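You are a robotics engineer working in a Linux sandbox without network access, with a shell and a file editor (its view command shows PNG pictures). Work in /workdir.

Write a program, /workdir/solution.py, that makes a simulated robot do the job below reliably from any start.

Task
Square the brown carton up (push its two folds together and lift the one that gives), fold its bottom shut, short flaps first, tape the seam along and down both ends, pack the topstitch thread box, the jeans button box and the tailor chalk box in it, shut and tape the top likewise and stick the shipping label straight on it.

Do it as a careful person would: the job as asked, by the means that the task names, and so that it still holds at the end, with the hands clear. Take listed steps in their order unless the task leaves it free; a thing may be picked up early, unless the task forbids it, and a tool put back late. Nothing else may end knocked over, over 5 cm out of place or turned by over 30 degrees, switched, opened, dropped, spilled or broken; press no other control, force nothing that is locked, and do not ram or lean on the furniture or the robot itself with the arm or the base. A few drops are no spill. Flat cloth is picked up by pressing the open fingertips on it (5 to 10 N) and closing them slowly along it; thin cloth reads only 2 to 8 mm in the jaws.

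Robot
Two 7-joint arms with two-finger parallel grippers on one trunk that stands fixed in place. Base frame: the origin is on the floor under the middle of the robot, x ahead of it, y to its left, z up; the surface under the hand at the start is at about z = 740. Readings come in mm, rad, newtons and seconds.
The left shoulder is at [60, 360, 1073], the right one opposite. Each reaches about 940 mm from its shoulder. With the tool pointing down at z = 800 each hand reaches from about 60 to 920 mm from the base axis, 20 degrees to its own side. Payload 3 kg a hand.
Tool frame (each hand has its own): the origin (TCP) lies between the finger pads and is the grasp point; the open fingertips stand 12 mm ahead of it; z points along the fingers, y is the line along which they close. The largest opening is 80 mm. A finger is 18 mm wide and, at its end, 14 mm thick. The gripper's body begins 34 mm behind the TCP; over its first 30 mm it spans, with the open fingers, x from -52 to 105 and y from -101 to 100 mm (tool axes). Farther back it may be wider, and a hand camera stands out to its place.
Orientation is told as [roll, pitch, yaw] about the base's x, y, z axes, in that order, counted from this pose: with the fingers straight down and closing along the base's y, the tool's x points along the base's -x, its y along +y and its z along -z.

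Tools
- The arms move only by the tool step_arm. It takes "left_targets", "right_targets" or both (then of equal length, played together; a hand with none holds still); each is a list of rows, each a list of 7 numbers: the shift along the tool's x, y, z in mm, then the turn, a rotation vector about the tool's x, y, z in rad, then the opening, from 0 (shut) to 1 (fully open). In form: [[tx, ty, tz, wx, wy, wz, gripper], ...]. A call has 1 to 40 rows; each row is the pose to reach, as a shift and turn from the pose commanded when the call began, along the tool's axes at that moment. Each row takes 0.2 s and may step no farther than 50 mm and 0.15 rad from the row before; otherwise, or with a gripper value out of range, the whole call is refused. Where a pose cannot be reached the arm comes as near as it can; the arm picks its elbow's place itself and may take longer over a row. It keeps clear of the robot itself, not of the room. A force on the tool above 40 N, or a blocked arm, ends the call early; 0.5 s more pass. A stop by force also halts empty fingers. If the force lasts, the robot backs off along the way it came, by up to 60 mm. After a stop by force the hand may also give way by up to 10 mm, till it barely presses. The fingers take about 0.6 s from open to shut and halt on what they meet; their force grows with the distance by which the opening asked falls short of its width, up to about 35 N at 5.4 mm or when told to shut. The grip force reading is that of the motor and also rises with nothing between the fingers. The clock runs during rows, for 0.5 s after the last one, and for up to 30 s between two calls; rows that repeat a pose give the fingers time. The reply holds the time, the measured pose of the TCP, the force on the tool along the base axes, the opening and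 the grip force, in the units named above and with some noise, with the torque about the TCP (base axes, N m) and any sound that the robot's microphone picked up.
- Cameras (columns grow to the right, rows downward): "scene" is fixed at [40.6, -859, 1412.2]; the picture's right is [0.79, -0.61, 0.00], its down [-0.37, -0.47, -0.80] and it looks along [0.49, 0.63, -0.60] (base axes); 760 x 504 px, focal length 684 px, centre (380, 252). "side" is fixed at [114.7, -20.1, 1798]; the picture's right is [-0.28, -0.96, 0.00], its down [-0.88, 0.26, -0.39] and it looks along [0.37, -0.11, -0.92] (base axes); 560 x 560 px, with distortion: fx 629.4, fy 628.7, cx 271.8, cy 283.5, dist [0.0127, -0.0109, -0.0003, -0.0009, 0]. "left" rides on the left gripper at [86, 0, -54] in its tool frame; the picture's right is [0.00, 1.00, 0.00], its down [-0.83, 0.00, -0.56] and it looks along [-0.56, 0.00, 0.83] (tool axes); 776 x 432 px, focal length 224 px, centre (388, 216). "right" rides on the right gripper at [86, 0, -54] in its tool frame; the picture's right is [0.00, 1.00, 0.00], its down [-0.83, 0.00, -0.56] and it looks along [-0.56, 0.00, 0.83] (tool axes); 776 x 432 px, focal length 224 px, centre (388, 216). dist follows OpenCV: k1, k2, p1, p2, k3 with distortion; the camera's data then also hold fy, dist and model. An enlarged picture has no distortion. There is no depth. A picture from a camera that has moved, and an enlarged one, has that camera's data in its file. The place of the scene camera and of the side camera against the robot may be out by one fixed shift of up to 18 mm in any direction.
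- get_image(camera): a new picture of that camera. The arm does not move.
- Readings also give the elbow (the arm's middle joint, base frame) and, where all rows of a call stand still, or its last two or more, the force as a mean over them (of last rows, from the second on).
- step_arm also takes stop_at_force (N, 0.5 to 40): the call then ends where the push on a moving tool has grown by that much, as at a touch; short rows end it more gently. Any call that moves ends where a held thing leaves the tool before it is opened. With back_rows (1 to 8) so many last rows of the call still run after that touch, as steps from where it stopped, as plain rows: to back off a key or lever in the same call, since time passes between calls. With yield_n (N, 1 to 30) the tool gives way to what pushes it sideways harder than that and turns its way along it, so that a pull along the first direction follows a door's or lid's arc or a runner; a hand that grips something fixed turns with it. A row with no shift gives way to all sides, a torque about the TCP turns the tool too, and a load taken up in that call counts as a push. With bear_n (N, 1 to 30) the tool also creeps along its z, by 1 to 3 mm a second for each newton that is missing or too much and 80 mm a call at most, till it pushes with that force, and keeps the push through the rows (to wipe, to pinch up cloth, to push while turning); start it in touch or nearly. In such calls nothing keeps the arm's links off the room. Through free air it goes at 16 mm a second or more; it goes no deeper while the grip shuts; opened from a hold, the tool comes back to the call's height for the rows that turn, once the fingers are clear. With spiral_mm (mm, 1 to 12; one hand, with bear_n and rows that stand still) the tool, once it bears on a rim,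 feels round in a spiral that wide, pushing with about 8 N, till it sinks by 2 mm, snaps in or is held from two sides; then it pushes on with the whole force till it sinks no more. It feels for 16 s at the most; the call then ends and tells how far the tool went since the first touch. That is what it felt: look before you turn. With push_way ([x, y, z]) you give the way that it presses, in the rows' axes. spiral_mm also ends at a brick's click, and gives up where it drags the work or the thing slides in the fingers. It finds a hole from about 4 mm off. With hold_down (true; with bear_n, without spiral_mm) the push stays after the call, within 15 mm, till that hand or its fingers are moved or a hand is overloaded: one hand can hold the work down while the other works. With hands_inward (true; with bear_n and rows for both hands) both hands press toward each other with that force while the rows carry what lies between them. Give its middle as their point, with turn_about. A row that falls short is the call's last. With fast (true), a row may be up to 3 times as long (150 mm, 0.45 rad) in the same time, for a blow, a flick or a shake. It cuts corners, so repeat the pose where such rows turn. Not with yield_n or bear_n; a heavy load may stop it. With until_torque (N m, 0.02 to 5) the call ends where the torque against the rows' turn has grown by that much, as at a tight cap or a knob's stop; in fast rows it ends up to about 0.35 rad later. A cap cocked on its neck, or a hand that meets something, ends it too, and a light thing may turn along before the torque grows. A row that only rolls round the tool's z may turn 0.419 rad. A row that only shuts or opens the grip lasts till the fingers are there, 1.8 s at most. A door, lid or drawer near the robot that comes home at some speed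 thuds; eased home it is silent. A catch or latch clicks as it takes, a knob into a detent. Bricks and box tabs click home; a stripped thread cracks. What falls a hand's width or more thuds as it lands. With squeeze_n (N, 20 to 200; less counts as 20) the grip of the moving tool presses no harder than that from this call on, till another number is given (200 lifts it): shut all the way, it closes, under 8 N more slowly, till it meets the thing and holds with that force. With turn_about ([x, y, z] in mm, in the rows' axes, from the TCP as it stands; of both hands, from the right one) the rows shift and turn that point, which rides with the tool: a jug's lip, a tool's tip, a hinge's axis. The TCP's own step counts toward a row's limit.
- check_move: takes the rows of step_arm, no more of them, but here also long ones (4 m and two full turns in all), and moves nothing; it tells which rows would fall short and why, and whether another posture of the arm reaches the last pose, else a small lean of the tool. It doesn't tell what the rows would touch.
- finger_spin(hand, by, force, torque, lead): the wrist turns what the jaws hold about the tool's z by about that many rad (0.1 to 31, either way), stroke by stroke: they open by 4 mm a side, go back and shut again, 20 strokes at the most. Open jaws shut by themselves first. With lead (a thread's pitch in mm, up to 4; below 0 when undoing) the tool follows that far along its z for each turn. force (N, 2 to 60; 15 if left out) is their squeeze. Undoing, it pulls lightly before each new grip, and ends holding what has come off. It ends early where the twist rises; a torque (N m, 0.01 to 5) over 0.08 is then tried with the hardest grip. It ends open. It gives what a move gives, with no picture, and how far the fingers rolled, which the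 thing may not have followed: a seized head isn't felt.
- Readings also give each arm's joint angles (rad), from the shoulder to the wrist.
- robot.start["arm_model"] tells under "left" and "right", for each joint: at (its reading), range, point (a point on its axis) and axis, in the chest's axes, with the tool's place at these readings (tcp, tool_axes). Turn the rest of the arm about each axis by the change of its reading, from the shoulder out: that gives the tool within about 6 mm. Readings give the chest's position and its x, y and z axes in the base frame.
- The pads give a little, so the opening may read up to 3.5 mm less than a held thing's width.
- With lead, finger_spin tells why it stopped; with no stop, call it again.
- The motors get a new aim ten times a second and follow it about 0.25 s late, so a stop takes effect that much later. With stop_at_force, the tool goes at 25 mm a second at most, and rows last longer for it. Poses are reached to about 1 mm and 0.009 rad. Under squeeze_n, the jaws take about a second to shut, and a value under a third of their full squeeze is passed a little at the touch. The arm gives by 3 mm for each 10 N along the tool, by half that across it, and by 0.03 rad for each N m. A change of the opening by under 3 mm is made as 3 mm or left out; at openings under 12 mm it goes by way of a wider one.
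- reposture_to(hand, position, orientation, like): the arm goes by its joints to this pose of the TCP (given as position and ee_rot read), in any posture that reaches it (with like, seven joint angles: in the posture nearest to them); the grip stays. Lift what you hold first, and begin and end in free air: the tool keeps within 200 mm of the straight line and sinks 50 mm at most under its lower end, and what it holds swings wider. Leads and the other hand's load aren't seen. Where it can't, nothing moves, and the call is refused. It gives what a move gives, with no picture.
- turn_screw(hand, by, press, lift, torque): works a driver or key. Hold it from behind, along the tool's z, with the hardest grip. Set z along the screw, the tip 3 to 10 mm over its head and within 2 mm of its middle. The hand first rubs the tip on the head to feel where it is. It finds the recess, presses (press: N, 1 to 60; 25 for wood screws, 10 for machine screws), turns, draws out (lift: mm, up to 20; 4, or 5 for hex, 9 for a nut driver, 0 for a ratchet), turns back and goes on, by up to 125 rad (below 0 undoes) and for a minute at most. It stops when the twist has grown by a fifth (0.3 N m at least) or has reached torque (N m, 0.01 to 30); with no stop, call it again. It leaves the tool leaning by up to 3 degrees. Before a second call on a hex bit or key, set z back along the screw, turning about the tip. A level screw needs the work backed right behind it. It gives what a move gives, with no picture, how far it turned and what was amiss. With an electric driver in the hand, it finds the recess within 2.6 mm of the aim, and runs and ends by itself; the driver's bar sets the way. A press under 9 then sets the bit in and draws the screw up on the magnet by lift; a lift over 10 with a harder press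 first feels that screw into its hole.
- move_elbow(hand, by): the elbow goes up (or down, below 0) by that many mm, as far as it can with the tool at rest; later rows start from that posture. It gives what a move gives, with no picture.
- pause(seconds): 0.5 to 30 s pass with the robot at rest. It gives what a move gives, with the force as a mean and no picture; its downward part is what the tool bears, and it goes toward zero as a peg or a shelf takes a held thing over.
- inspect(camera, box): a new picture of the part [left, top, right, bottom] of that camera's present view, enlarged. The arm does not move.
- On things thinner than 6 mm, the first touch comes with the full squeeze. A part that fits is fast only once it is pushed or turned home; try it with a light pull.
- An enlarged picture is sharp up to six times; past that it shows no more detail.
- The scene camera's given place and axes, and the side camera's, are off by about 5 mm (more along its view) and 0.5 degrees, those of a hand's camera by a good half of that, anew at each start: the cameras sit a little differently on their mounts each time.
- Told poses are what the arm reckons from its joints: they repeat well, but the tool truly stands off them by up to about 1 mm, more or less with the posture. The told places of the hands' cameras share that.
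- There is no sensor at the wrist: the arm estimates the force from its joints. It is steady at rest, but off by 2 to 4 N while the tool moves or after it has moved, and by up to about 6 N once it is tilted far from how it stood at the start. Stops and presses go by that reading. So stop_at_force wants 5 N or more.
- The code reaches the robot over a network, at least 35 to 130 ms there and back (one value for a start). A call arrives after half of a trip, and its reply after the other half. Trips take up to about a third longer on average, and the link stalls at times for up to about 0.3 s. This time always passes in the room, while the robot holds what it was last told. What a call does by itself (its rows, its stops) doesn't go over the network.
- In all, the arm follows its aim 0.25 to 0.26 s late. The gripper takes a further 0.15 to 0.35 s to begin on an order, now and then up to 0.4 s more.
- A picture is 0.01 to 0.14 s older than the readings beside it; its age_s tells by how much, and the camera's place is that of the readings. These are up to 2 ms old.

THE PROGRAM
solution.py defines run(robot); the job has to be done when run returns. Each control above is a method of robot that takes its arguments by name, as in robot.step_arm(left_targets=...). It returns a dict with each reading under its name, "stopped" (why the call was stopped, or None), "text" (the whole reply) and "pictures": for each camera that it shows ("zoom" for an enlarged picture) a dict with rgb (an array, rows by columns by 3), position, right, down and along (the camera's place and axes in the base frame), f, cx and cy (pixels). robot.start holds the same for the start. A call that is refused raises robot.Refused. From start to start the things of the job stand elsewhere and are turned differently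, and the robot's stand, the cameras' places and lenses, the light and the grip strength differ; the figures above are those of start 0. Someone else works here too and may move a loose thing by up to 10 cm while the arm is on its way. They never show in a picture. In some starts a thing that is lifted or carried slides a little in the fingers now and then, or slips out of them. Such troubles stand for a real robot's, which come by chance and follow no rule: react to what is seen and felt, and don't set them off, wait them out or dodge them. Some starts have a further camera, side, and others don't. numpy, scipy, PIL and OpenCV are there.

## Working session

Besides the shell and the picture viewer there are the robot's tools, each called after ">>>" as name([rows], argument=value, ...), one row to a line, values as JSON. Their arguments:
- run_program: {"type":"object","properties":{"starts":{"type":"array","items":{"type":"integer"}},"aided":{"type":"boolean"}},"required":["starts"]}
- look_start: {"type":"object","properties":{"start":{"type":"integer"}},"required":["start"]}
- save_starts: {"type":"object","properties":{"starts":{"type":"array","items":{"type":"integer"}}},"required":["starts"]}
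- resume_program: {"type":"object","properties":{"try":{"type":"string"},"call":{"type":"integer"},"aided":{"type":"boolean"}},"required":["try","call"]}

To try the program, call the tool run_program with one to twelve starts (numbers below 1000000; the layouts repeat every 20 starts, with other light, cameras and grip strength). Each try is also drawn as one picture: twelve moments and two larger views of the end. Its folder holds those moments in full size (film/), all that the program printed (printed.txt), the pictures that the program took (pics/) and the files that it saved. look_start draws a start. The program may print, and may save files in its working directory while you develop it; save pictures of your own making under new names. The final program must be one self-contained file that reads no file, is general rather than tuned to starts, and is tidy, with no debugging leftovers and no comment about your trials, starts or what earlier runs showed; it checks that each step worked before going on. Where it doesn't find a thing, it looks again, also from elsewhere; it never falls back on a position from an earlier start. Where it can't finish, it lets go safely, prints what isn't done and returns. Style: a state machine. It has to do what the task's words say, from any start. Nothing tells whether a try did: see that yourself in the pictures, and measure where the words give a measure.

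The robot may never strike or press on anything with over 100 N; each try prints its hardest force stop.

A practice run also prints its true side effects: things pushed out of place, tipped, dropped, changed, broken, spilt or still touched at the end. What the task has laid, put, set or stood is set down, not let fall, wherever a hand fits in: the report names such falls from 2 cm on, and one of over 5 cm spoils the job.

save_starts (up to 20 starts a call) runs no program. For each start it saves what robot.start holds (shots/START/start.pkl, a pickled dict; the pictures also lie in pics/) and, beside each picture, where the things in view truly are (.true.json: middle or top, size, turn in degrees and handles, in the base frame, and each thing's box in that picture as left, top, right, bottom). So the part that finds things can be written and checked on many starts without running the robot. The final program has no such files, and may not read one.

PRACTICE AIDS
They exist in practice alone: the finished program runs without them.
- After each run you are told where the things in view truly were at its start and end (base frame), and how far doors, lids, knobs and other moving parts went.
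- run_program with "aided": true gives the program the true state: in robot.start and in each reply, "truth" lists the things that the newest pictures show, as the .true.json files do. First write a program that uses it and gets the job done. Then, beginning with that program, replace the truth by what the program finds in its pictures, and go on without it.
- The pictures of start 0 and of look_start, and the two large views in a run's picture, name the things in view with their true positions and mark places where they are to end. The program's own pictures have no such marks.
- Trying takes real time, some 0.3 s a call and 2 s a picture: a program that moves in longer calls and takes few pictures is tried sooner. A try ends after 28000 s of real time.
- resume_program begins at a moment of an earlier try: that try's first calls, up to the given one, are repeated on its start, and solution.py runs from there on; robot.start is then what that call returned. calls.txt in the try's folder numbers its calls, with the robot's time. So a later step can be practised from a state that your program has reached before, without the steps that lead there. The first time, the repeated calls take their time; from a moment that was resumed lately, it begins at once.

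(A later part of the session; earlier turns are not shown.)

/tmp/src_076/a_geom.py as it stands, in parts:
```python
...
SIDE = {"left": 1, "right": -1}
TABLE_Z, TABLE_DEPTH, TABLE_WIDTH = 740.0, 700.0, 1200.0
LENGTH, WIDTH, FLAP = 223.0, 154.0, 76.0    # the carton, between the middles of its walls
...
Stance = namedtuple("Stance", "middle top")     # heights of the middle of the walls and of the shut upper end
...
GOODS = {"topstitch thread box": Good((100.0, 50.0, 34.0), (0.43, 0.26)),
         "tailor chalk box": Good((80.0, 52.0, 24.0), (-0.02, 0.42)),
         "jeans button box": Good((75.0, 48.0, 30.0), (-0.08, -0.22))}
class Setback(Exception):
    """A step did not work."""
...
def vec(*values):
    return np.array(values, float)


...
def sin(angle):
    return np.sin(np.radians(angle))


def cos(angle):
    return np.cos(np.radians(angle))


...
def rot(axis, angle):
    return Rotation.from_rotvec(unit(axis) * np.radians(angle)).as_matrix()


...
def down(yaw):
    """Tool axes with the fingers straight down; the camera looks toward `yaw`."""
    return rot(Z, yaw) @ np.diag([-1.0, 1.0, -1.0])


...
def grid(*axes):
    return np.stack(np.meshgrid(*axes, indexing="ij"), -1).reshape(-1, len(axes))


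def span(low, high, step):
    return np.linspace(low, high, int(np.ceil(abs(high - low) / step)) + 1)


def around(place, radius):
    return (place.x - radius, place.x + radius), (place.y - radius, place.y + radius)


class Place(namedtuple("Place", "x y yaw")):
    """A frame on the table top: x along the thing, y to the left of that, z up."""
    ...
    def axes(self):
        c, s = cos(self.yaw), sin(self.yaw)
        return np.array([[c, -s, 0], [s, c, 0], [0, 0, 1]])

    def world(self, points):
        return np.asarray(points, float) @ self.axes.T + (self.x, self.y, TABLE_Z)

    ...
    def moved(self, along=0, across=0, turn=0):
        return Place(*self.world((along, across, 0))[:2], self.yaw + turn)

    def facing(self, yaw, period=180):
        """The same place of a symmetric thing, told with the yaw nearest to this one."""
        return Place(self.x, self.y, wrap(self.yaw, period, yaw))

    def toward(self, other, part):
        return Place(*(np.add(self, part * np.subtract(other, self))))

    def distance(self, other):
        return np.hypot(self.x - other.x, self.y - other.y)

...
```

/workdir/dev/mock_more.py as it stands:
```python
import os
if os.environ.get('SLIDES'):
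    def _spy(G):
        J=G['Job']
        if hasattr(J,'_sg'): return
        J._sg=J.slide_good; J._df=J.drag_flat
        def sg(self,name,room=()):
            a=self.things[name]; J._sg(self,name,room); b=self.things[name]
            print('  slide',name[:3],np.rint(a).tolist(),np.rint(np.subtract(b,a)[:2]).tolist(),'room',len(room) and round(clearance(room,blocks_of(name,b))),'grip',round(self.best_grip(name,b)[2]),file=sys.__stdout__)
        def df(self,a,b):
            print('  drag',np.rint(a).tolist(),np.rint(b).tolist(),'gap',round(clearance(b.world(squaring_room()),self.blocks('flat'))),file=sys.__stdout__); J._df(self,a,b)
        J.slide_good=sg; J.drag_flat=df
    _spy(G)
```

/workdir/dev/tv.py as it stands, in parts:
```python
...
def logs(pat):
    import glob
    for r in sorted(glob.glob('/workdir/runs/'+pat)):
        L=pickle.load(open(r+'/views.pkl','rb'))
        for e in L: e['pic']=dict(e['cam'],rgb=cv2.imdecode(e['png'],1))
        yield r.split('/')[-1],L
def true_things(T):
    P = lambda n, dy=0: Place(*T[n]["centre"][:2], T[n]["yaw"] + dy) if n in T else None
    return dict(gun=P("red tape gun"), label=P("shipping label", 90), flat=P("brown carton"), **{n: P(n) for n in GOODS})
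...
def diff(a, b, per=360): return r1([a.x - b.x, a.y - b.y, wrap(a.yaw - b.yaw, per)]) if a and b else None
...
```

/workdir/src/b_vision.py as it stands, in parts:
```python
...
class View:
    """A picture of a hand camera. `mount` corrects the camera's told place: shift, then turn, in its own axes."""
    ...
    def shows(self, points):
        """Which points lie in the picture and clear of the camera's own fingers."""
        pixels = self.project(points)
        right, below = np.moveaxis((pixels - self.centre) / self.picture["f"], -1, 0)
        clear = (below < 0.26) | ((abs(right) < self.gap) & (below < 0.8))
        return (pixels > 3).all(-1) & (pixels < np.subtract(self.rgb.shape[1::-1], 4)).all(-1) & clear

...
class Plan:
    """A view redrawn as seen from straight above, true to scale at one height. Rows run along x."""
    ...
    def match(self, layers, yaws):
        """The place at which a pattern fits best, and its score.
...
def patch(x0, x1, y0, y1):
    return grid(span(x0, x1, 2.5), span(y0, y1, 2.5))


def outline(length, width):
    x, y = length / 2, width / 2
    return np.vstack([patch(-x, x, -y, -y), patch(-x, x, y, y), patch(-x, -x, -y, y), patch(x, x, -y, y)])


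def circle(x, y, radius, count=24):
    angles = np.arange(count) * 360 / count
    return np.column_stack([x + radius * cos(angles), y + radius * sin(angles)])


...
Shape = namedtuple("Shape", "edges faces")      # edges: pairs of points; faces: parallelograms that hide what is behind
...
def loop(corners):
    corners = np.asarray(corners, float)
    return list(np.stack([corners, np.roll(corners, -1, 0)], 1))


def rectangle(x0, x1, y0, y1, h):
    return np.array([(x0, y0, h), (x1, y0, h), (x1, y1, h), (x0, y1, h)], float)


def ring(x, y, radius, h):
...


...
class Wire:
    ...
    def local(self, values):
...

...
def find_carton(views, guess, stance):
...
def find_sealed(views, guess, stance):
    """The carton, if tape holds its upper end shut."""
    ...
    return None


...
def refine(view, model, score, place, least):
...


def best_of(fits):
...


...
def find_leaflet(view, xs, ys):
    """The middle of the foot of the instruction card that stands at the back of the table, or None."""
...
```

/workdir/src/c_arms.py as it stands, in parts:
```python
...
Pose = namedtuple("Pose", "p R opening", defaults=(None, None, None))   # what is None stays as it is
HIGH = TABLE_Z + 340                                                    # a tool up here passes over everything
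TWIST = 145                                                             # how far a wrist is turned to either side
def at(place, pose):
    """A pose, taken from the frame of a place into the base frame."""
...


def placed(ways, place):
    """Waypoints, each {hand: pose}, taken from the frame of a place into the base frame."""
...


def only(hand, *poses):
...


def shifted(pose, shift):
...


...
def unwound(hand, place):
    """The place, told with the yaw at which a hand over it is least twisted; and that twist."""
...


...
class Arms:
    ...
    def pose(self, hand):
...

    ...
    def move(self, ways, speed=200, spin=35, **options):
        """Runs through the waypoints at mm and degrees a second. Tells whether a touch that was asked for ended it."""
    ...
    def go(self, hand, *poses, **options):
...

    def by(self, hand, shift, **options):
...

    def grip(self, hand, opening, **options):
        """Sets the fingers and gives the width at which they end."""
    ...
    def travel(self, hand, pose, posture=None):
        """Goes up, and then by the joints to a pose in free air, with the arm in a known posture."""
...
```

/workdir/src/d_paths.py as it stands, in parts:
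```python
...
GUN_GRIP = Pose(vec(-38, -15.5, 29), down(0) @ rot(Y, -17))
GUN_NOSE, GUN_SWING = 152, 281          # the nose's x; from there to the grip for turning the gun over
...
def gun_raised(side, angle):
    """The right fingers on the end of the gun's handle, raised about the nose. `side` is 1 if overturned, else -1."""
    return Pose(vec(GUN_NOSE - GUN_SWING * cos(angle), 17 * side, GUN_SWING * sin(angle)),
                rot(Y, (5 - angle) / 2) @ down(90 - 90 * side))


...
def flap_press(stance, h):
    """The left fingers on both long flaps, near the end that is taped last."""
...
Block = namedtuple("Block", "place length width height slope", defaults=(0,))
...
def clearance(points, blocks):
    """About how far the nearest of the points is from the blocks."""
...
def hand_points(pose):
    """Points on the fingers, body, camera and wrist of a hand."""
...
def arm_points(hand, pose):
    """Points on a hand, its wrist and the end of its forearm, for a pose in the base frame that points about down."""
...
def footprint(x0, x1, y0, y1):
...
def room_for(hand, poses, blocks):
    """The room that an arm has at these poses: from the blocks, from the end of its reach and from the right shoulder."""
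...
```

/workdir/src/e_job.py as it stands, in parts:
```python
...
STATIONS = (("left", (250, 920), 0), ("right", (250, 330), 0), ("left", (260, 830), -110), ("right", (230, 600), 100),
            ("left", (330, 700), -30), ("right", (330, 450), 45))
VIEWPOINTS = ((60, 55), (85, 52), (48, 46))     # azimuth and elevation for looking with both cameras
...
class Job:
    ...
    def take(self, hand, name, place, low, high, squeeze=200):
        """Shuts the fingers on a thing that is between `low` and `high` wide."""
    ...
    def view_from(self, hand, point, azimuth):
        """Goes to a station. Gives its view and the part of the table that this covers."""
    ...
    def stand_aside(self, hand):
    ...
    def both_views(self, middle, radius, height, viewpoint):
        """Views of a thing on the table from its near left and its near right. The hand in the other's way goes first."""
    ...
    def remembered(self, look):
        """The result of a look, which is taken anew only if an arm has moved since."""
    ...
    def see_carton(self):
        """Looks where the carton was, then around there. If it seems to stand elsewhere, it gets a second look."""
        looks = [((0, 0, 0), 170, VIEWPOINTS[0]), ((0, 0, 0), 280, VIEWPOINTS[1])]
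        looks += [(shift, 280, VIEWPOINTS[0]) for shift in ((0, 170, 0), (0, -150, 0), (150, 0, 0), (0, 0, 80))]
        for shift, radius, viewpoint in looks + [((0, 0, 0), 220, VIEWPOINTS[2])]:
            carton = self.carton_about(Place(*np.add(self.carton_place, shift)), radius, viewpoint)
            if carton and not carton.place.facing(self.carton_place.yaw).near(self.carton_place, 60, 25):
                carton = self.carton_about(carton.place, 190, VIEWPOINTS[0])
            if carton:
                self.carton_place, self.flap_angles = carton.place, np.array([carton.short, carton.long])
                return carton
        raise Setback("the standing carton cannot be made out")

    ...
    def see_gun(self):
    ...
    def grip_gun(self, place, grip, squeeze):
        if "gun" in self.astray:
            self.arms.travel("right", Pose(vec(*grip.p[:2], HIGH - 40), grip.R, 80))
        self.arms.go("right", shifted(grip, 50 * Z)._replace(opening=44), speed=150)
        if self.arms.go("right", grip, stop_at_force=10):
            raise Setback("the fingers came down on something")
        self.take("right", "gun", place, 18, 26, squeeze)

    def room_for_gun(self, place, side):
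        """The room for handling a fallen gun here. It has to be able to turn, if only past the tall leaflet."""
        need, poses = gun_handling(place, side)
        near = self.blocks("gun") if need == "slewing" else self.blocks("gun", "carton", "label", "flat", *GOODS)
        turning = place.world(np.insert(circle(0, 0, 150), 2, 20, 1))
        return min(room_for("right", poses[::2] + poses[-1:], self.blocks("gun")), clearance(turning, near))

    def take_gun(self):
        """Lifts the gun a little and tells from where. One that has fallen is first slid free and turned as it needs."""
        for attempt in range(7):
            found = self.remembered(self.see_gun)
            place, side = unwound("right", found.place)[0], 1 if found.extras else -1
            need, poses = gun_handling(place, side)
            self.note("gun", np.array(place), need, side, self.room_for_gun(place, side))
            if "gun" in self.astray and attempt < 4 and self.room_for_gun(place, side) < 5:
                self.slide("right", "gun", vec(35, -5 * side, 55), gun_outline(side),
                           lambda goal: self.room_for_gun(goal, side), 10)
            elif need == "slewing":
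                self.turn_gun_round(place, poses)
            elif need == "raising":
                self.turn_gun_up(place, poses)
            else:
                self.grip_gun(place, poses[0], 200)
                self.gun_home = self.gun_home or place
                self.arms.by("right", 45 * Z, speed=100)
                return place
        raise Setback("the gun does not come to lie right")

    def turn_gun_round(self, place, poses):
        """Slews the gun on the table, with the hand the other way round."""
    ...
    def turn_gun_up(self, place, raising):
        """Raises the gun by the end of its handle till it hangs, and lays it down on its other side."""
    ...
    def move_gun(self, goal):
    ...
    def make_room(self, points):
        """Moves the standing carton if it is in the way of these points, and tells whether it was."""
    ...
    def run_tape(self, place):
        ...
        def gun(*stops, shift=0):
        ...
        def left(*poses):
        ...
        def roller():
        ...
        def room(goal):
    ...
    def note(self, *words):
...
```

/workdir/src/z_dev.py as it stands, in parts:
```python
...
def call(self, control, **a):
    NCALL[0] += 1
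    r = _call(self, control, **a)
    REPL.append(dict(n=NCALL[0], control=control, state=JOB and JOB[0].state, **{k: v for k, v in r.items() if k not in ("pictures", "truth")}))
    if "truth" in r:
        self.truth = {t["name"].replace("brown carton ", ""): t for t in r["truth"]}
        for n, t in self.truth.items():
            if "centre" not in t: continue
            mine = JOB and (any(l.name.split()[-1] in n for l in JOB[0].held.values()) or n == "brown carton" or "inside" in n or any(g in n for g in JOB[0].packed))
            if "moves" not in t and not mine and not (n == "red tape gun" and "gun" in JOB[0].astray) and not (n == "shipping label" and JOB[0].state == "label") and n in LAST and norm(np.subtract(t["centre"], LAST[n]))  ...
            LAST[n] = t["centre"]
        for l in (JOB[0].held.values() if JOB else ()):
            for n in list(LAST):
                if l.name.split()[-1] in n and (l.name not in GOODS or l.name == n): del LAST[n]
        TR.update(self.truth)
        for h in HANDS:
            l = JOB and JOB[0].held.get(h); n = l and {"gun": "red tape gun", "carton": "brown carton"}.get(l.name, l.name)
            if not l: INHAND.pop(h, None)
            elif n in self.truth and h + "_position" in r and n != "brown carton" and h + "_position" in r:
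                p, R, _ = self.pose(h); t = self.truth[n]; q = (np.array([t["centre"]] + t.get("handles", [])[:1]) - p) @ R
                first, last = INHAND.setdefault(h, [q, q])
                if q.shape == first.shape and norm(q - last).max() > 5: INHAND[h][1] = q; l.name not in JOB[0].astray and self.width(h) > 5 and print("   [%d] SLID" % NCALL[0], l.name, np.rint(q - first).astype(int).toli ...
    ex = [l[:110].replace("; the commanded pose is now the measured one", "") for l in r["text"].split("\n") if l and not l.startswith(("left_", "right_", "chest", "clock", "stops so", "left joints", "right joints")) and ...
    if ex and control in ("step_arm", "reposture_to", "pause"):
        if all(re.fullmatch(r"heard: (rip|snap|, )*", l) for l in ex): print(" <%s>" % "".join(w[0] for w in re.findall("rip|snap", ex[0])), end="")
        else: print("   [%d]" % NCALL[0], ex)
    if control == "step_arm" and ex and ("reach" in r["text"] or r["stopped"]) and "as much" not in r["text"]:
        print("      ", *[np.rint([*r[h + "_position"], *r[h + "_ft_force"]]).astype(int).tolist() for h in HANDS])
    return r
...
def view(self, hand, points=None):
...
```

View /workdir/v/a.png

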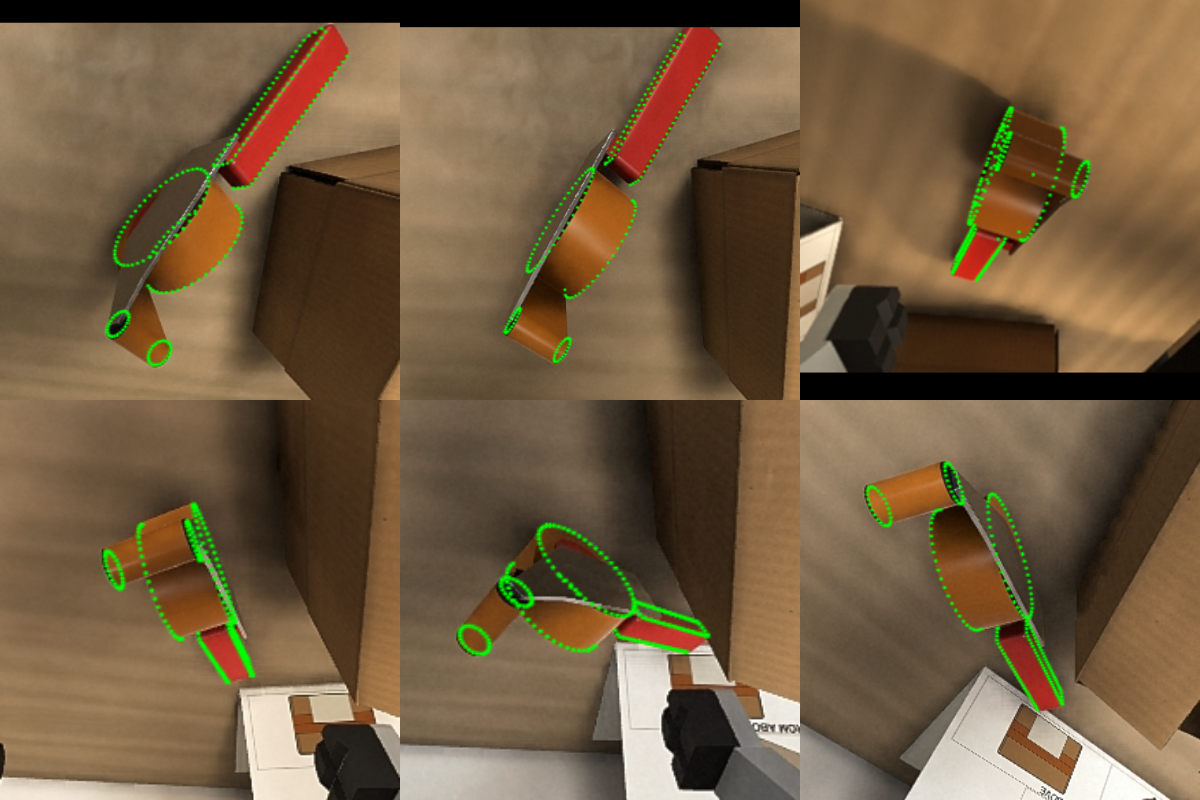

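```bash
cd /workdir; cp -r src src_bak085; dev/sub <<'E'
@@ b_vision
<<<<
def gun_model():
    """The tape gun on its side; x points from the handle to the roller."""
    top, bottom = rectangle(-150.5, -23.5, -26.5, -6, 43), rectangle(-150.5, -23.5, -26.5, -6, 13)
    rings = ring(36.8, 9.3, 37.7, 53.3) + ring(36.8, 9.3, 54, 52.5) + ring(139.5, -49, 12, 55)
    sides = [np.array([a, b, b - 30 * Z, a - 30 * Z]) for a, b in loop(top)]
    return Shape(rings + loop(top) + loop(bottom)[::2], [top] + sides)
====
def walls(edges, depth):
    return [np.array([a, b, b - depth * Z, a - depth * Z]) for a, b in edges]


def gun_model():
    """The tape gun on its side plate; x points from the handle to the roller."""
    top, bottom = (rectangle(-150.5, -23.5, -26.5, -6, h) for h in (43, 13))
    rings = ring(36.8, 9.3, 37.7, 53.3) + ring(36.8, 9.3, 54, 52.5) + ring(139.5, -49, 12, 55)
    return Shape(rings + loop(top) + loop(bottom)[::2], [top] + walls(loop(top), 30))


def standing_gun_model():
    """The tape gun on the rim of its roll and the end of its handle, with the side plate to the right."""
    (edges, faces), rim = gun_model(), ring(36.8, 9.3, 54, 4.5)
    parts = edges + rim + ring(139.5, -49, 12, 4), faces + walls(rim, -48)
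    return Shape(*(list((np.array(part) - 29 * Z) @ (rot(Y, -21.2) @ rot(X, -90)).T + 49.5 * Z) for part in parts))
>>>>
<<<<
def find_gun(view, xs, ys):
....
    return found and found._replace(extras=overturned)
====
def gun_colours(view, xs, ys, h):
    """The plan at a height, and how red and how orange it is."""
    plan = Plan(view, xs, ys, h, 3)
    red = np.clip((plan.chroma @ (1, -0.6) - 0.35) / 0.3, 0, 1)
    return plan, red, np.clip((plan.chroma @ (0.5, 1) - 0.55) / 0.3, 0, 1) * (1 - red)


def find_gun(view, xs, ys):
    """The tape gun. The fit's extras tell how it rests: RIGHT_WAY_UP, OVERTURNED or STANDING."""
    def fitted(rest, model, hub, score, place):
        found = best_of(refine(view, model, score, place.moved(*hub, turn).moved(*-hub), 0.55) for turn in span(-10, 10, 5))
        return found and found._replace(extras=rest)

    plan, red, orange = gun_colours(view, xs, ys, 50)
    roll = 0.6 * (1 - red) + 0.4 * orange       # glare may take the colour out of the tape
    yaws = range(0, 360, 4)
    right = plan.match([(red, circle(36, 9.5, 28)), (roll, circle(36, 9.5, 46)), (red, patch(-135, -35, -19, -12))], yaws)
    if right[0] >= 0.6 and (found := fitted(RIGHT_WAY_UP, gun_model, vec(36, 9.5), *right)):
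        return found
    over = plan.match([(red, circle(35, -9, 28)[16:21]), (roll, circle(35, -9, 44)[15:22]), (red, patch(-135, -55, 14, 22)),
                       (1 - red - orange, patch(-25, 60, -15, 22))], yaws)
    low, high, top = (gun_colours(view, xs, ys, h) for h in (25, 100, 146))
    standing = plan.match([(low[1], patch(-135, -105, -8, 8)), (red, patch(-75, -45, -8, 8)),
                           (0.5 + 0.5 * high[2] - 0.5 * high[1], patch(15, 55, -10, 20)),
                           (0.5 + 0.5 * top[2] - 0.5 * top[1], patch(106, 118, -15, 20))], yaws)
    fits = [fitted(RIGHT_WAY_UP, gun_model, vec(36, 9.5), *right), fitted(OVERTURNED, overturned_gun_model, vec(35, -9), *over),
                    fitted(STANDING, standing_gun_model, vec(-90, 0), *standing)]
    DBG[:] = [np.round([right[0], over[0], standing[0]], 2).tolist(), [f and round(f.score, 2) for f in fits]]
    return best_of(fits)
>>>>
@@ a_geom
<<<<
BOTTOM_UP, UPRIGHT = Stance(126.0, 179.0), Stance(51.0, 104.0)
====
BOTTOM_UP, UPRIGHT = Stance(126.0, 179.0), Stance(51.0, 104.0)
RIGHT_WAY_UP, STANDING, OVERTURNED = -1, 0, 1   # how the tape gun rests; also the side on which its handle lies
>>>>
E
cat > dev/t55.py <<'E'
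exec(open('/workdir/dev/tv.py').read())
DBG=[]
from multiprocessing import Pool
def job(r):
    out=[];done=set()
    for r,L in logs(r):
        for e in L:
            if 'red tape gun' not in e['truth']: continue
            v=View(e['pic'],e['mount'],e['opening']); t=e['truth']['red tape gun']; T=true_things(e['truth'])['gun']
            if e['state'] not in ('survey','park_gun','return_gun','tape'): continue
            key=(tuple(t['centre']),tuple(np.round(v.eye/20)))
            if key in done: continue
            done.add(key)
            seen='red tape gun' in e['seen']
            pts=T.world(np.array([(36,9,50),(-135,-15,40),(70,40,50),(70,-30,50)])); vis=v.shows(pts).all()
            tilt=t.get('tilt') or 0
            if ONLY and not (vis and seen and tilt>30): continue
            ax=v.axes[:,2]; c=v.eye+ax*(790-v.eye[2])/ax[2]
            DBG[:]=[]
            f=find_gun(v,*around(T if ONLY else Place(c[0],c[1],0),260 if ONLY else 380))
            d=diff(f.place,T) if f else None
            out.append((r[4:],e['n'],e['hand'][0],bool(vis and seen),tilt,f and f.extras,f and round(f.score,2),d,list(DBG)))
    return out
import glob
ONLY=sys.argv[1]=='only'
rs=[p.split('/')[-1] for pat in sys.argv[2:] for p in sorted(glob.glob('/workdir/runs/'+pat))]
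with Pool(2) as P: R=sum(P.map(job,rs),[])
print(len(R),'found',sum(x[7] is not None for x in R))
for x in R:
    want=-1 if x[4]<30 else 0 if x[4]<135 else 1
    if ONLY or (x[3] and x[7] is None) or (x[7] and (max(map(abs,x[7]))>8 or x[5]!=want)): print(*x)
E
time python3 dev/t55.py only '085_*' | cut -c1-150
```

```text
47 found 46
start59 485 r True 176 1 0.6 [2.9, -0.5, 1.0] [[0.43, 0.96, 0.55], [None, 0.6, None]]
start59 497 r True 180 1 0.67 [2.3, -0.9, 0.2] [[0.42, 0.94, 0.55], [None, 0.67, None]]
start59 509 r True 176 1 0.7 [2.3, 1.8, 0.5] [[0.44, 0.93, 0.55], [None, 0.7, None]]
start62 165 r True 174 1 0.63 [-2.1, 1.8, 0.1] [[0.5, 0.93, 0.61], [None, 0.63, None]]
start62 168 r True 175 1 0.74 [1.4, 2.6, 1.1] [[0.45, 1.0, 0.55], [None, 0.74, None]]
start62 180 r True 176 1 0.68 [2.1, 2.3, -0.6] [[0.44, 0.68, 0.55], [None, 0.68, None]]
start62 241 l True 90 0 0.69 [0.4, 0.7, 0.1] [[0.53, 0.75, 0.99], [None, None, 0.69]]
start62 245 r True 90 0 0.8 [0.4, 0.4, -0.1] [[0.44, 0.68, 1.0], [None, None, 0.8]]
start62 261 l True 90 None None None [[0.31, 0.34, 0.55], [None, None, None]]
start62 264 r True 90 0 0.79 [-9.4, 7.0, -0.5] [[0.38, 0.38, 0.87], [None, None, 0.79]]
start62 438 r True 90 0 0.81 [-7.3, 6.1, -0.6] [[0.37, 0.38, 0.87], [None, None, 0.81]]
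start64 161 r True 119 0 0.47 [19.6, 11.5, 7.3] [[0.43, 0.82, 0.95], [None, 0.41, 0.47]]
start64 164 r True 119 0 0.42 [20.1, 2.3, 4.3] [[0.46, 0.78, 0.96], [None, None, 0.42]]
start64 167 r True 119 0 0.46 [19.0, 12.3, 8.5] [[0.42, 0.8, 0.95], [None, None, 0.46]]
start64 274 r True 123 0 0.45 [33.9, 8.9, 18.8] [[0.43, 0.97, 0.93], [None, None, 0.45]]
start64 292 r True 125 0 0.43 [21.7, 7.3, 11.1] [[0.42, 0.96, 0.93], [None, 0.4, 0.43]]
start64 335 r True 176 1 0.72 [2.4, 0.3, 0.1] [[0.45, 0.99, 0.55], [None, 0.72, None]]
start64 338 r True 175 1 0.58 [-0.8, -0.4, 0.6] [[0.43, 0.99, 0.55], [None, 0.58, None]]
start64 355 r True 175 1 0.64 [1.5, 1.7, -1.5] [[0.43, 0.98, 0.55], [None, 0.64, 0.41]]
start64 373 r True 176 1 0.68 [3.3, 1.1, -0.6] [[0.45, 0.99, 0.56], [None, 0.68, 0.46]]
start64 391 r True 174 1 0.64 [-0.1, 0.9, 0.0] [[0.44, 0.99, 0.55], [None, 0.64, 0.49]]
start64 403 r True 176 1 0.67 [1.3, 0.8, 0.2] [[0.44, 0.99, 0.55], [None, 0.67, 0.44]]
start64 415 r True 176 1 0.65 [1.9, 1.6, 0.1] [[0.43, 0.97, 0.59], [None, 0.65, 0.45]]
start67 142 r True 176 1 0.71 [3.5, 1.1, -1.7] [[0.5, 1.0, 0.72], [None, 0.71, None]]
start67 145 r True 176 1 0.82 [1.2, 0.7, -0.0] [[0.44, 1.0, 0.55], [None, 0.82, None]]
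start67 157 r True 176 1 0.66 [0.7, 1.2, 0.4] [[0.44, 1.0, 0.55], [None, 0.66, 0.44]]
start67 176 r True 175 1 0.69 [2.2, 1.3, 1.0] [[0.5, 1.0, 0.76], [None, 0.69, None]]
start67 179 r True 174 1 0.75 [1.5, 0.2, 0.9] [[0.41, 0.72, 0.55], [None, 0.75, None]]
start67 192 r True 176 1 0.69 [-2.7, -2.8, 0.1] [[0.42, 0.93, 0.55], [None, 0.69, None]]
start67 211 r True 90 0 0.67 [1.7, 0.7, -0.2] [[0.34, 0.62, 0.96], [None, None, 0.67]]
start67 218 r True 90 0 0.67 [1.3, -0.2, -0.0] [[0.42, 0.64, 1.0], [None, None, 0.67]]
start67 230 r True 90 0 0.73 [1.8, 0.5, 0.3] [[0.39, 0.41, 0.97], [None, None, 0.73]]
start70 144 r True 174 1 0.67 [-1.6, 1.7, 0.6] [[0.51, 1.0, 0.72], [None, 0.67, None]]
start70 147 r True 176 1 0.72 [2.0, -1.2, 0.8] [[0.42, 0.78, 0.55], [None, 0.72, None]]
start70 160 r True 176 1 0.68 [-0.0, 1.9, 0.7] [[0.43, 0.78, 0.55], [None, 0.68, 0.48]]
start70 172 r True 176 1 0.69 [-0.2, 1.6, 0.7] [[0.44, 0.85, 0.55], [None, 0.69, 0.5]]
start70 235 r True 90 0 0.65 [-1.0, -1.6, 0.1] [[0.34, 0.37, 0.98], [None, None, 0.65]]
start70 242 r True 90 0 0.74 [-0.8, -1.6, 0.2] [[0.33, 0.33, 0.98], [None, None, 0.74]]
start70 251 l True 90 0 0.56 [-1.5, -0.9, 1.0] [[0.47, 0.52, 1.0], [None, None, 0.56]]
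start70 254 r True 90 0 0.78 [9.5, 3.7, 0.1] [[0.37, 0.34, 1.0], [None, None, 0.78]]
start72 146 r True 90 0 0.64 [1.4, -1.9, 0.4] [[0.34, 0.74, 1.0], [None, None, 0.64]]
start72 153 r True 90 0 0.68 [1.7, -1.8, 0.1] [[0.32, 0.73, 0.99], [None, None, 0.68]]
start72 165 r True 90 0 0.67 [1.4, -0.0, -0.2] [[0.32, 0.33, 0.99], [None, None, 0.67]]
start72 269 r True 90 0 0.67 [1.5, -1.6, 0.3] [[0.32, 0.73, 0.99], [None, None, 0.67]]
start73 369 r True 176 1 0.69 [-0.4, 3.0, 1.1] [[0.47, 1.0, 0.71], [None, 0.69, None]]
start73 372 r True 176 1 0.77 [1.9, 2.6, 0.6] [[0.45, 1.0, 0.55], [None, 0.77, None]]
start73 384 r True 176 1 0.77 [1.4, 2.1, 0.6] [[0.45, 1.0, 0.55], [None, 0.77, None]]
real	1m12.660s
user	2m20.343s
sys	0m1.315s
```

```bash
cd /workdir; dev/sub <<'E'
@@ b_vision
<<<<
def gun_colours(view, xs, ys, h):
....
    return best_of(fits)
====
def gun_colours(view, xs, ys, h):
    """The plan at a height, how red it is and how like the tape, from which glare may take the colour."""
    plan = Plan(view, xs, ys, h, 3)
    red = np.clip((plan.chroma @ (1, -0.6) - 0.35) / 0.3, 0, 1)
    return plan, red, np.clip((plan.chroma @ (0.5, 1) - 0.55) / 0.3, 0, 1) * (1 - red)


def find_gun(view, xs, ys):
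    """The tape gun. The fit's extras tell how it rests."""
    plan, red, orange = gun_colours(view, xs, ys, 50)
    roll, yaws = 0.6 * (1 - red) + 0.4 * orange, range(0, 360, 4)
    layers = [(red, circle(36, 9.5, 28)), (roll, circle(36, 9.5, 46)), (red, patch(-135, -35, -19, -12))]
    matches = [(*plan.match(layers, yaws), RIGHT_WAY_UP, gun_model, vec(36, 9.5))]
    if matches[0][0] < 0.6:
        layers = [(red, circle(35, -9, 28)[16:21]), (roll, circle(35, -9, 44)[15:22]), (red, patch(-135, -55, 14, 22)),
                  (1 - red - orange, patch(-25, 60, -15, 22))]
        matches.append((*plan.match(layers, yaws), OVERTURNED, overturned_gun_model, vec(35, -9)))
        (_, handle, _), (_, _, rim), (_, _, roller) = (gun_colours(view, xs, ys, h) for h in (25, 100, 146))
        layers = [(handle, patch(-135, -105, -8, 8)), (red, patch(-75, -45, -8, 8)),
                  (0.3 + 0.7 * rim, patch(15, 55, -10, 20)), (0.3 + 0.7 * roller, patch(106, 118, -15, 20))]
        matches.append((*plan.match(layers, yaws), STANDING, standing_gun_model, vec(-90, 0)))
    score, place, rest, model, pivot = max(matches, key=lambda match: match[0])
    found = best_of(refine(view, model, score, place.moved(*pivot, turn).moved(*-pivot), 0.55) for turn in span(-10, 10, 5))
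    return found and found._replace(extras=rest)
>>>>
E
time timeout 560 python3 dev/t55.py all '085_*' '080_start6*' | cut -c1-150
```

```text
real	9m20.025s
user	0m0.639s
sys	0m0.038s
```

```bash
cd /workdir; pkill -f t55.py; (OMP_NUM_THREADS=1 OPENCV_FOR_THREADS_NUM=1 python3 dev/t55.py all '085_start62' '085_start64' '085_start70' '080_start63' > /tmp/t55.txt 2>&1 &) ; grep -n "bulge\|88" dev/col.py | head; python3 - <<'E'
import pickle,numpy as np
R=pickle.load(open('/workdir/runs/085_start73/replies.pkl','rb'))
for r in R:
    if r.get('stopped') and 'as much' not in r['text'] and r['control']=='step_arm':
        print(r['n'],r['state'],r['stopped'],np.round(r['right_position']),np.round(r['right_ft_force']),np.round(r['right_joint angles'],2))
E
```

```text
7:      'fa':(W-fa*290,W-fa*190,57),'fa2':(W-fa*190+j6*30,W+j6*88,43),'wr':(W,W+j6*80,50),'j7':(p-z*245,p-z*140,48),
8:      'bulge':(p-z*132,p-z*132+(y-x)*0.707*62,26),'hand':(p-z*62-y*75,p-z*62+y*75,29),'hand2':(p-z*90-y*70,p-z*90+y*70,26),'cam':(p-z*67-x*32,p-z*67+x*92,24),'fing':(p-y*45,p+y*45,13),
14:def own(c): return clear({n:c[n] for n in c if n in('hand','hand2','cam','handle','j7','wr','bulge')},{n:c[n] for n in('col','sh','up')})
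430 tape stopped in row 19 (right hand): the held thing left the tool; the commanded pose is now the measured one [ 542. -531. 1045.] [ 0. -1. -1.] [-0.81  0.39  0.35  1.66  0.31  1.83  0.26]
451 tape stopped in row 3 (right hand): the force on the tool passed its limit at 40 N (the readings are from after the stop); the commanded pose is now the measured one [ 721. -405.  810.] [-2.  1.  1.] [ 0.    0.7  -0.07  1.75  0.07  0.69  0.58]
481 tape stopped in row 2 (right hand): the arm was blocked (forearm on something outside); the commanded pose is now the measured one [ 596. -476.  801.] [-1.  1. -0.] [ 0.07  0.48 -0.29  2.37 -0.29  0.04  0.81]
499 tape stopped in row 2 (right hand): the arm was blocked (forearm on something outside); the commanded pose is now the measured one [ 597. -475.  800.] [-1.  0.  1.] [ 0.07  0.49 -0.29  2.36 -0.27  0.04  0.79]
517 tape stopped in row 2 (right hand): the arm was blocked (forearm on something outside); the commanded pose is now the measured one [ 596. -474.  800.] [-2. -0. -2.] [ 0.07  0.48 -0.29  2.37 -0.31  0.04  0.83]
535 tape stopped in row 2 (right hand): the arm was blocked (forearm on something outside); the commanded pose is now the measured one [ 597. -475.  799.] [-2.  0. -1.] [ 0.07  0.49 -0.29  2.36 -0.32  0.03  0.84]
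553 tape stopped in row 2 (right hand): the arm was blocked (forearm on something outside); the commanded pose is now the measured one [ 597. -474.  798.] [-3.  0. -1.] [ 0.07  0.49 -0.29  2.36 -0.31  0.04  0.83]
571 tape stopped in row 2 (right hand): the arm was blocked (forearm on something outside); the commanded pose is now the measured one [ 597. -475.  797.] [-1.  1. -0.] [ 0.06  0.49 -0.28  2.36 -0.32  0.04  0.83]
```

```bash
cd /workdir; sed -n '/^def find_lying/,/^def seam_points/p' src/b_vision.py; cat /tmp/t55.txt | cut -c1-150; grep -n "extras\|find_gun\|def " dev/mock.py | head -40
```

```text
def find_lying(views, guess):
    """The place of the lying carton and the angle of its short walls, or None."""
    middle = guess.moved(75)
    flat = best_of(find_flat(view, around(middle, 330)[0], around(middle, 100)[1]) for view in views)
    flat = flat and fit(views, flat_model, flat.place, (5, 5, 3))
    if flat and flat.score > 0.62:
        return Lying(flat.place.facing(-90, 360), 2, flat.score)
    tube = EdgeMaps(views).seek(tube_model, guess, [[a] for a in span(5, 110, 7)], (8, 8, 4, 5), [span(2, 130, 2)])
    return tube and Lying(tube.place.facing(-90, 360), max(2, tube.extras[0]), tube.score)


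def find_carton(views, guess, stance):
    shapes = [(0, short, short, long, long) for short, long in ((0, 0), (0, -40), (95, 0), (95, -40), (95, 52))]
    found = EdgeMaps(views).seek(carton_model(stance), guess, shapes, (8, 8, 4, 3, 6, 6, 6, 6),
                                 [span(-30, 110, 5)] * 2 + [span(-70, 90, 5)] * 2)
    if found is None:
        return None
    place = found.place.facing(-36)
    order = 1 if abs(place.yaw - found.place.yaw) < 90 else -1
    return Carton(place, found.extras[0], found.extras[1:3][::order], found.extras[3:][::order], found.score)


def find_sealed(views, guess, stance):
    """The carton, if tape holds its upper end shut."""
    found = EdgeMaps(views).seek(sealed_model(stance), guess, [[0]], (8, 8, 4, 3), [])
    if found and max(tape_share(view, found.place, seam_points(stance)) for view in views) > 0.25:
        return Carton(found.place.facing(guess.yaw), found.extras[0], (90, 90), (90, 90), found.score)
    return None


def seam_points(stance):
7:def trial(lay,P,seed):
12:        def __init__(s): s.r={k:v for k,v in S0.items() if k!='pictures'}; s.r.update(text='',stopped=None)
13:        def rep(s,**k): return {**s.r,'text':'heard: rip' if rnd.random()<.0 else '','truth':TRUE,**k}
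14:        def set(s,h,p,R): s.r[h+'_position']=list(p); s.r[h+'_ee_rot']=Rotation.from_matrix(R@down(0)).as_euler('xyz')
15:        def step_arm(s,**a):
32:        def reposture_to(s,hand,position,orientation,like): s.set(hand,position,Rotation.from_euler('xyz',orientation).as_matrix()@down(0)); return s.rep()
33:        def pause(s,seconds): return s.rep()
34:        def get_image(s,camera): return s.rep(pictures={camera:S0['pictures'][camera]})
35:        def inspect(s,camera,box): return s.rep(pictures={'zoom':S0['pictures'][camera]})
39:    def spy(self,r): init(self,r); job[0]=self
41:    def cur(n): return job[0].things.get(n,L[n])
43:    def progress(state,**new):
46:    def lying(*a):
48:    def carton(views,guess,stance):
51:    def sealed(views,guess,stance): return None if rnd.random()<3*P else Carton(guess,0,(90,90),(90,90),.9)
53:    def sp(self,seconds=.6):
58:    def turn(self): r=to(self); W.update(short=0,long=0); return r
61:      find_lying=lying,find_carton=carton,find_sealed=sealed,tape_share=lambda *a:float(rnd.random()>3*P),find_good=lambda v,n,xs,ys,h=0:(lambda f:f and f._replace(extras=h))(F(job[0].carton_place.moved(turn=-90))),
```

```bash
cd /workdir; dev/sub <<'E'
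@@ d_paths
<<<<
def gun_raised(side, angle):
....
    return np.insert(points * (1, side), 2, 0, 1)
====
def gun_raised(rest, angle):
    """The right fingers on the end of the gun's handle, raised about the nose."""
    return Pose(vec(GUN_NOSE - GUN_SWING * cos(angle), 17 * rest, GUN_SWING * sin(angle)),
                rot(Y, (5 - angle) / 2) @ down(90 - 90 * rest))


def gun_handling(place, rest):
    """What a gun that rests so needs next, and the poses of the right hand for that."""
    place, twist = unwound("right", place)
    if rest == STANDING:
        R = down(0) if abs(twist) < TWIST - 20 else down(180) @ rot(Y, 25)
        return "toppling", [at(place, Pose(vec(20, y, 92) - 12 * R[:, 2], R, 0)) for y in (58, -20)]
    if abs(twist) > TWIST:
        reversed_grip = Pose(vec(-70, 16.5 * rest, 29), down(180))
        return "slewing", [at(place.moved(turn=-turn * np.sign(twist)), reversed_grip) for turn in (0, 28, 56)]
    if rest == OVERTURNED:
        return "raising", [at(place, gun_raised(rest, angle)) for angle in span(4, 66, 9)]
    return "taking", [at(place, GUN_GRIP)]


def gun_outline(rest):
    if rest == STANDING:
        return footprint(-140, 90, -29, 29)
    points = np.vstack([outline(130, 23)[::6] + (-86, 15.5), circle(35, -10, 54), circle(139, 49, 14), circle(110, 32, 18)])
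    return np.insert(points * (1, rest), 2, 0, 1)


def gun_spots(rest):
    """Where fingers can press on the gun to slide it."""
    if rest == STANDING:
        return [vec(37, 0, 107), vec(-110, 0, 41)]
    return [vec(35, -5 * rest, 55), vec(-60, 16 * rest, 44), vec(-130, 16 * rest, 44)]


def toppled(place):
    """Where a standing gun comes to lie when it is pushed over onto its side plate."""
    return place.moved(0, -75, -21)
>>>>
<<<<
    return np.vstack([hand_points(pose), wrist + ball, wrist + 88 * SIDE[hand] * np.cross(inward, Z) + 0.8 * ball])
====
    bulges = [wrist + side * np.cross(inward, Z) + 0.8 * ball for side in (-88, 88)]
    return np.vstack([hand_points(pose), wrist + ball, *bulges])
>>>>
@@ e_job
<<<<
    def slide(self, hand, name, top, body, room, force):
....
        self.things[name] = goal

====
    def slide(self, hand, name, spots, body, room, force, tall_parts=()):
        """Presses on a thing at one of its spots and slides its body to a place nearby for which `room` tells enough."""
        place, blocks = self.things[name], self.blocks(name)

        def merit(goal):
            route = np.vstack([place.toward(goal, part).world(body) for part in span(0.25, 1, 0.125)])
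            x, y, _ = self.table.local(goal.world(spots[0]))
            gaps = (clearance(route, blocks) + 5, room(goal), x - 60, y - 60, TABLE_WIDTH - 60 - y, 12)
            return min(gaps) - 0.02 * goal.distance(place)

        goal = max((Place(place.x + x, place.y + y, place.yaw) for x, y in grid(*[span(-180, 180, 20)] * 2)), key=merit)
        tools = [down(turn) @ rot(Y, lean) for lean in (0, -15, 15) for turn in range(0, 360, 30)
                 if abs(unwound(hand, place.moved(turn=turn))[1]) < TWIST - 20]
        options = [[at(there, Pose(spot - 12 * R[:, 2], R, 24)) for there in (place, goal)] for spot in spots for R in tools]
        press, end = max(options, key=lambda poses: min(room_for(hand, poses, blocks), 15,
                                                        clearance(hand_points(poses[0]), tall_parts)))
        self.note("slide", name, np.array(place), np.array(goal), merit(goal), room_for(hand, (press, end), blocks), place.local(press.p))
        self.make_room(np.vstack([arm_points(hand, pose) for pose in (press, end)]))
        self.feel_down(hand, shifted(press, 5 * Z))
        self.arms.go(hand, *[Pose()] * 9, bear_n=force)
        self.arms.by(hand, end.p - press.p, speed=40, bear_n=force)
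        self.arms.by(hand, 100 * Z)
        self.things[name] = goal

    def feel_down(self, hand, pose):
        """Goes over a pose and then slowly down to it, for where things have fallen. Tells whether it met something."""
        self.arms.travel(hand, pose._replace(p=vec(*pose.p[:2], HIGH - 40)))
        return self.arms.go(hand, pose, stop_at_force=9)

>>>>
<<<<
    def carton_about(self, guess, radius, viewpoint):
....
        raise Setback("the standing carton cannot be made out")
====
    def carton_about(self, guess, radius, viewpoint):
        """The carton, if it stands near the guess. In a wide view it may be turned any way."""
        try:
            views = self.both_views(guess, radius, self.stance.top + FLAP, viewpoint)
        except Refusal:
            return None
        guesses = [guess.moved(turn=turn) for turn in ((0, 60, -60) if radius > 250 else [0])]
        sealed = self.strips and best_of(find_sealed(views, each, self.stance) for each in guesses)
        return sealed or best_of(find_carton(views, each, self.stance) for each in guesses)

    def see_carton(self):
        """Looks where the carton was, then around there. If it seems to stand elsewhere, it gets a second look."""
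        looks = [((0, 0, 0), 170, VIEWPOINTS[0]), ((0, 0, 0), 280, VIEWPOINTS[1])]
        looks += [(shift, 280, VIEWPOINTS[0]) for shift in ((0, 170, 0), (0, -150, 0), (150, 0, 0))]
        for shift, radius, viewpoint in looks + [((0, 0, 0), 260, VIEWPOINTS[2])]:
            carton = self.carton_about(Place(*np.add(self.carton_place, shift)), radius, viewpoint)
            if carton and not carton.place.facing(self.carton_place.yaw).near(self.carton_place, 60, 25):
                carton = self.carton_about(carton.place, 190, VIEWPOINTS[0])
            if carton:
                self.carton_place, self.flap_angles = carton.place, np.array([carton.short, carton.long])
                return carton
        raise Setback("the standing carton cannot be made out")

    def see_leaflet(self):
        """Looks for the leaflet with the right camera, from where that is."""
        xs, ys = self.table.x + vec(280, 640), self.table.y + vec(50, TABLE_WIDTH - 50)
        if leaflet := find_leaflet(self.cameras.view("right"), xs, ys):
            self.things["leaflet"] = leaflet
>>>>
<<<<
            if "leaflet" not in self.things and hand == "right":
....
                self.things.update({"leaflet": leaflet} if leaflet else {})
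====
            if "leaflet" not in self.things and hand == "right":
                self.see_leaflet()
>>>>
<<<<
    def grip_gun(self, place, grip, squeeze):
....
        raise Setback("the gun does not come to lie right")
====
    def grip_gun(self, place, grip, squeeze):
        if "gun" in self.astray:
            met = self.feel_down("right", grip._replace(opening=44))
        else:
            self.arms.go("right", shifted(grip, 50 * Z)._replace(opening=44), speed=150)
            met = self.arms.go("right", grip, stop_at_force=10)
        if met:
            raise Setback("the fingers came down on something")
        self.take("right", "gun", place, 18, 26, squeeze)

    def room_for_gun(self, place, rest):
        """The room for handling a fallen gun here. It has to be able to turn, if only past the tall leaflet."""
        (need, poses), blocks = gun_handling(place, rest), self.blocks("gun")
        if need == "toppling":
            fallen = toppled(place).world(gun_outline(RIGHT_WAY_UP))
            gap = min(clearance(fallen, blocks), self.table.local(fallen)[:, :2].min())
        else:
            near = blocks if need == "slewing" else self.blocks("gun", "carton", "label", "flat", *GOODS)
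            gap = clearance(place.world(np.insert(circle(0, 0, 150), 2, 20, 1)), near)
        return min(room_for("right", poses[::2] + poses[-1:], blocks), gap)

    def take_gun(self):
        """Lifts the gun a little and tells from where. One that has fallen is first slid free and turned as it needs."""
        for attempt in range(8):
            found = self.remembered(self.see_gun)
            place, rest = unwound("right", found.place)[0], found.extras
            need, poses = gun_handling(place, rest)
            self.note("gun", np.array(place), need, rest, self.room_for_gun(place, rest))
            if "gun" in self.astray and attempt < 5 and self.room_for_gun(place, rest) < 5:
                nose = [Block(place.moved(105), 56, 60, 160), Block(place.moved(37), 100, 60, 100)] if rest == STANDING else []
                self.slide("right", "gun", gun_spots(rest), gun_outline(rest), lambda goal: self.room_for_gun(goal, rest), 10, nose)
            elif need == "toppling":
                self.topple_gun(place, poses)
            elif need == "slewing":
                self.turn_gun_round(place, poses)
            elif need == "raising":
                self.turn_gun_up(place, poses)
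            else:
                self.grip_gun(place, poses[0], 200)
                self.gun_home = self.gun_home or place
                self.arms.by("right", 45 * Z, speed=100)
                return place
        raise Setback("the gun does not come to lie right")

    def topple_gun(self, place, poses):
        if self.feel_down("right", poses[0]):
            raise Setback("the fingers came down on something")
        self.arms.go("right", poses[1], stop_at_force=9)
        self.things["gun"] = toppled(place)
>>>>
<<<<
        start, end = raising[-1], at(goal, gun_raised(-1, 76))
====
        start, end = raising[-1], at(goal, gun_raised(RIGHT_WAY_UP, 76))
>>>>
<<<<
            self.arms.go("right", *(at(goal, gun_raised(-1, each)) for each in span(angle - 6, 7, 8)), speed=80, spin=20)
====
            lowering = [at(goal, gun_raised(RIGHT_WAY_UP, each)) for each in span(angle - 6, 7, 8)]
            self.arms.go("right", *lowering, speed=80, spin=20)
>>>>
<<<<
        if "gun" in self.astray:
            self.stand_aside("left")
            self.move_gun(self.gun_park)
====
        if "gun" in self.astray:
            self.stand_aside("left")
            self.view_from(*STATIONS[1])
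            self.see_leaflet()
            self.move_gun(self.gun_park)
>>>>
<<<<
            self.take_gun()
            self.run_tape(carton.place)
====
            self.see_gun()
            self.arms.move(placed(only("left", *(flap_press(self.stance, h) for h in (110, 50))), carton.place))
            self.arms.move(placed(only("left", flap_press(self.stance, 6)), carton.place), speed=30)
            self.take_gun()
            self.run_tape(carton.place)
>>>>
<<<<
        arms.move(left(flap_press(stance, 110), flap_press(stance, 50)))
        arms.move(left(flap_press(stance, 6)), speed=30)
====
>>>>
<<<<
        self.slide("left", name, height * Z, footprint(-length / 2, length / 2, -width / 2, width / 2), room, 7)
====
        self.slide("left", name, [height * Z], footprint(-length / 2, length / 2, -width / 2, width / 2), room, 7)
>>>>
<<<<
        if found.place.near(self.gun_home, 15, 8) and not found.extras:
====
        if found.place.near(self.gun_home, 15, 8) and found.extras == RIGHT_WAY_UP:
>>>>
@@ z_dev
<<<<
"stops so", 
====
"stops so", "hardest press", 
>>>>
E
sed -n 36,75p dev/mock.py; cat /tmp/t55.txt | cut -c1-150; grep -h "hardest" runs/085_start73/printed.txt | head -2
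```

```text
    class Wi: share=1
    F=lambda p: None if rnd.random()<3*P else Fit(p,[],.9,[Wi])
    init=Job.__init__
    def spy(self,r): init(self,r); job[0]=self
    G['Job'].__init__=spy
    def cur(n): return job[0].things.get(n,L[n])
    for n in FINDERS: G['FINDERS'][n]=lambda *a,n=n,**k:F(cur(n))
    def progress(state,**new):
        if rnd.random()>3*P and state in CALLED: W.update(new); CALLED.discard(state)
    CALLED=set()
    def lying(*a):
        progress('square_up',angle=90); return None if rnd.random()<3*P else Lying(cur('flat'),W['angle'],.9)
    def carton(views,guess,stance):
        progress('turn_over',short=0,long=0,tape=False); progress('flare',long=-40); progress('short_flaps',short=96); progress('long_flaps',long=52)
        return None if rnd.random()<3*P else Carton(guess,0,(W['short'],)*2,(W['long'],)*2,.9)
    def sealed(views,guess,stance): return None if rnd.random()<3*P else Carton(guess,0,(90,90),(90,90),.9)
    pause=Arms.pause
    def sp(self,seconds=.6):
        if seconds>2: CALLED.add(sys._getframe(1).f_code.co_name)
        pause(self,seconds)
    G['Arms'].pause=sp
    to=Job.turn_over
    def turn(self): r=to(self); W.update(short=0,long=0); return r
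    G['Job'].turn_over=turn
    G.update(find_table=lambda v:L['table'],find_leaflet=lambda *a:L.get('leaflet'),find_pads=lambda *a:None,calibrate=lambda s,p:({h:np.zeros(6) for h in HANDS},{n:f.place for _,n,f in s}),
      find_lying=lying,find_carton=carton,find_sealed=sealed,tape_share=lambda *a:float(rnd.random()>3*P),find_good=lambda v,n,xs,ys,h=0:(lambda f:f and f._replace(extras=h))(F(job[0].carton_place.moved(turn=-90))),
      find_label=lambda *a:W.update(lab=1),find_stuck_label=lambda v,p:F(p.moved(25,34)) if W.get("lab") else None)
    exec(open('/workdir/dev/mock_more.py').read(),{**globals(),**locals()})
    out=io.StringIO()
    if 'FAILS' in G: G['FAILS'].clear(); G['JOB'].clear(); G['LOG'].clear(); G['MAXFAIL']=999
    try:
        with contextlib.redirect_stdout(out),contextlib.redirect_stderr(out): G['run'](Robot())
    finally: G['Job'].__init__=init; G['Arms'].pause=pause; G['Job'].turn_over=to
    t=out.getvalue()
    print(lay,P,seed,'ERROR '+t[t.index('Traceback'):][:900] if 'Traceback' in t else 'ok '+str([l[:70] for l in t.splitlines() if 'Not done' in l]),t[-60:].strip().splitlines()[-1:])
for a in sys.argv[1:] or ['7,0,0']:
    l,p,s=a.split(','); trial(int(l),float(p),int(s))
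   [481] ['the right forearm leant on something, up to 41 N', 'hardest press of base, trunk or arm so far: 39 N', 'stopped in row 2 (right hand): the arm was blocked (forearm on something outside); the commanded pose is now t']
   [483] ['the right forearm leant on something, up to 7 N', 'hardest press of base, trunk or arm so far: 39 N']
```

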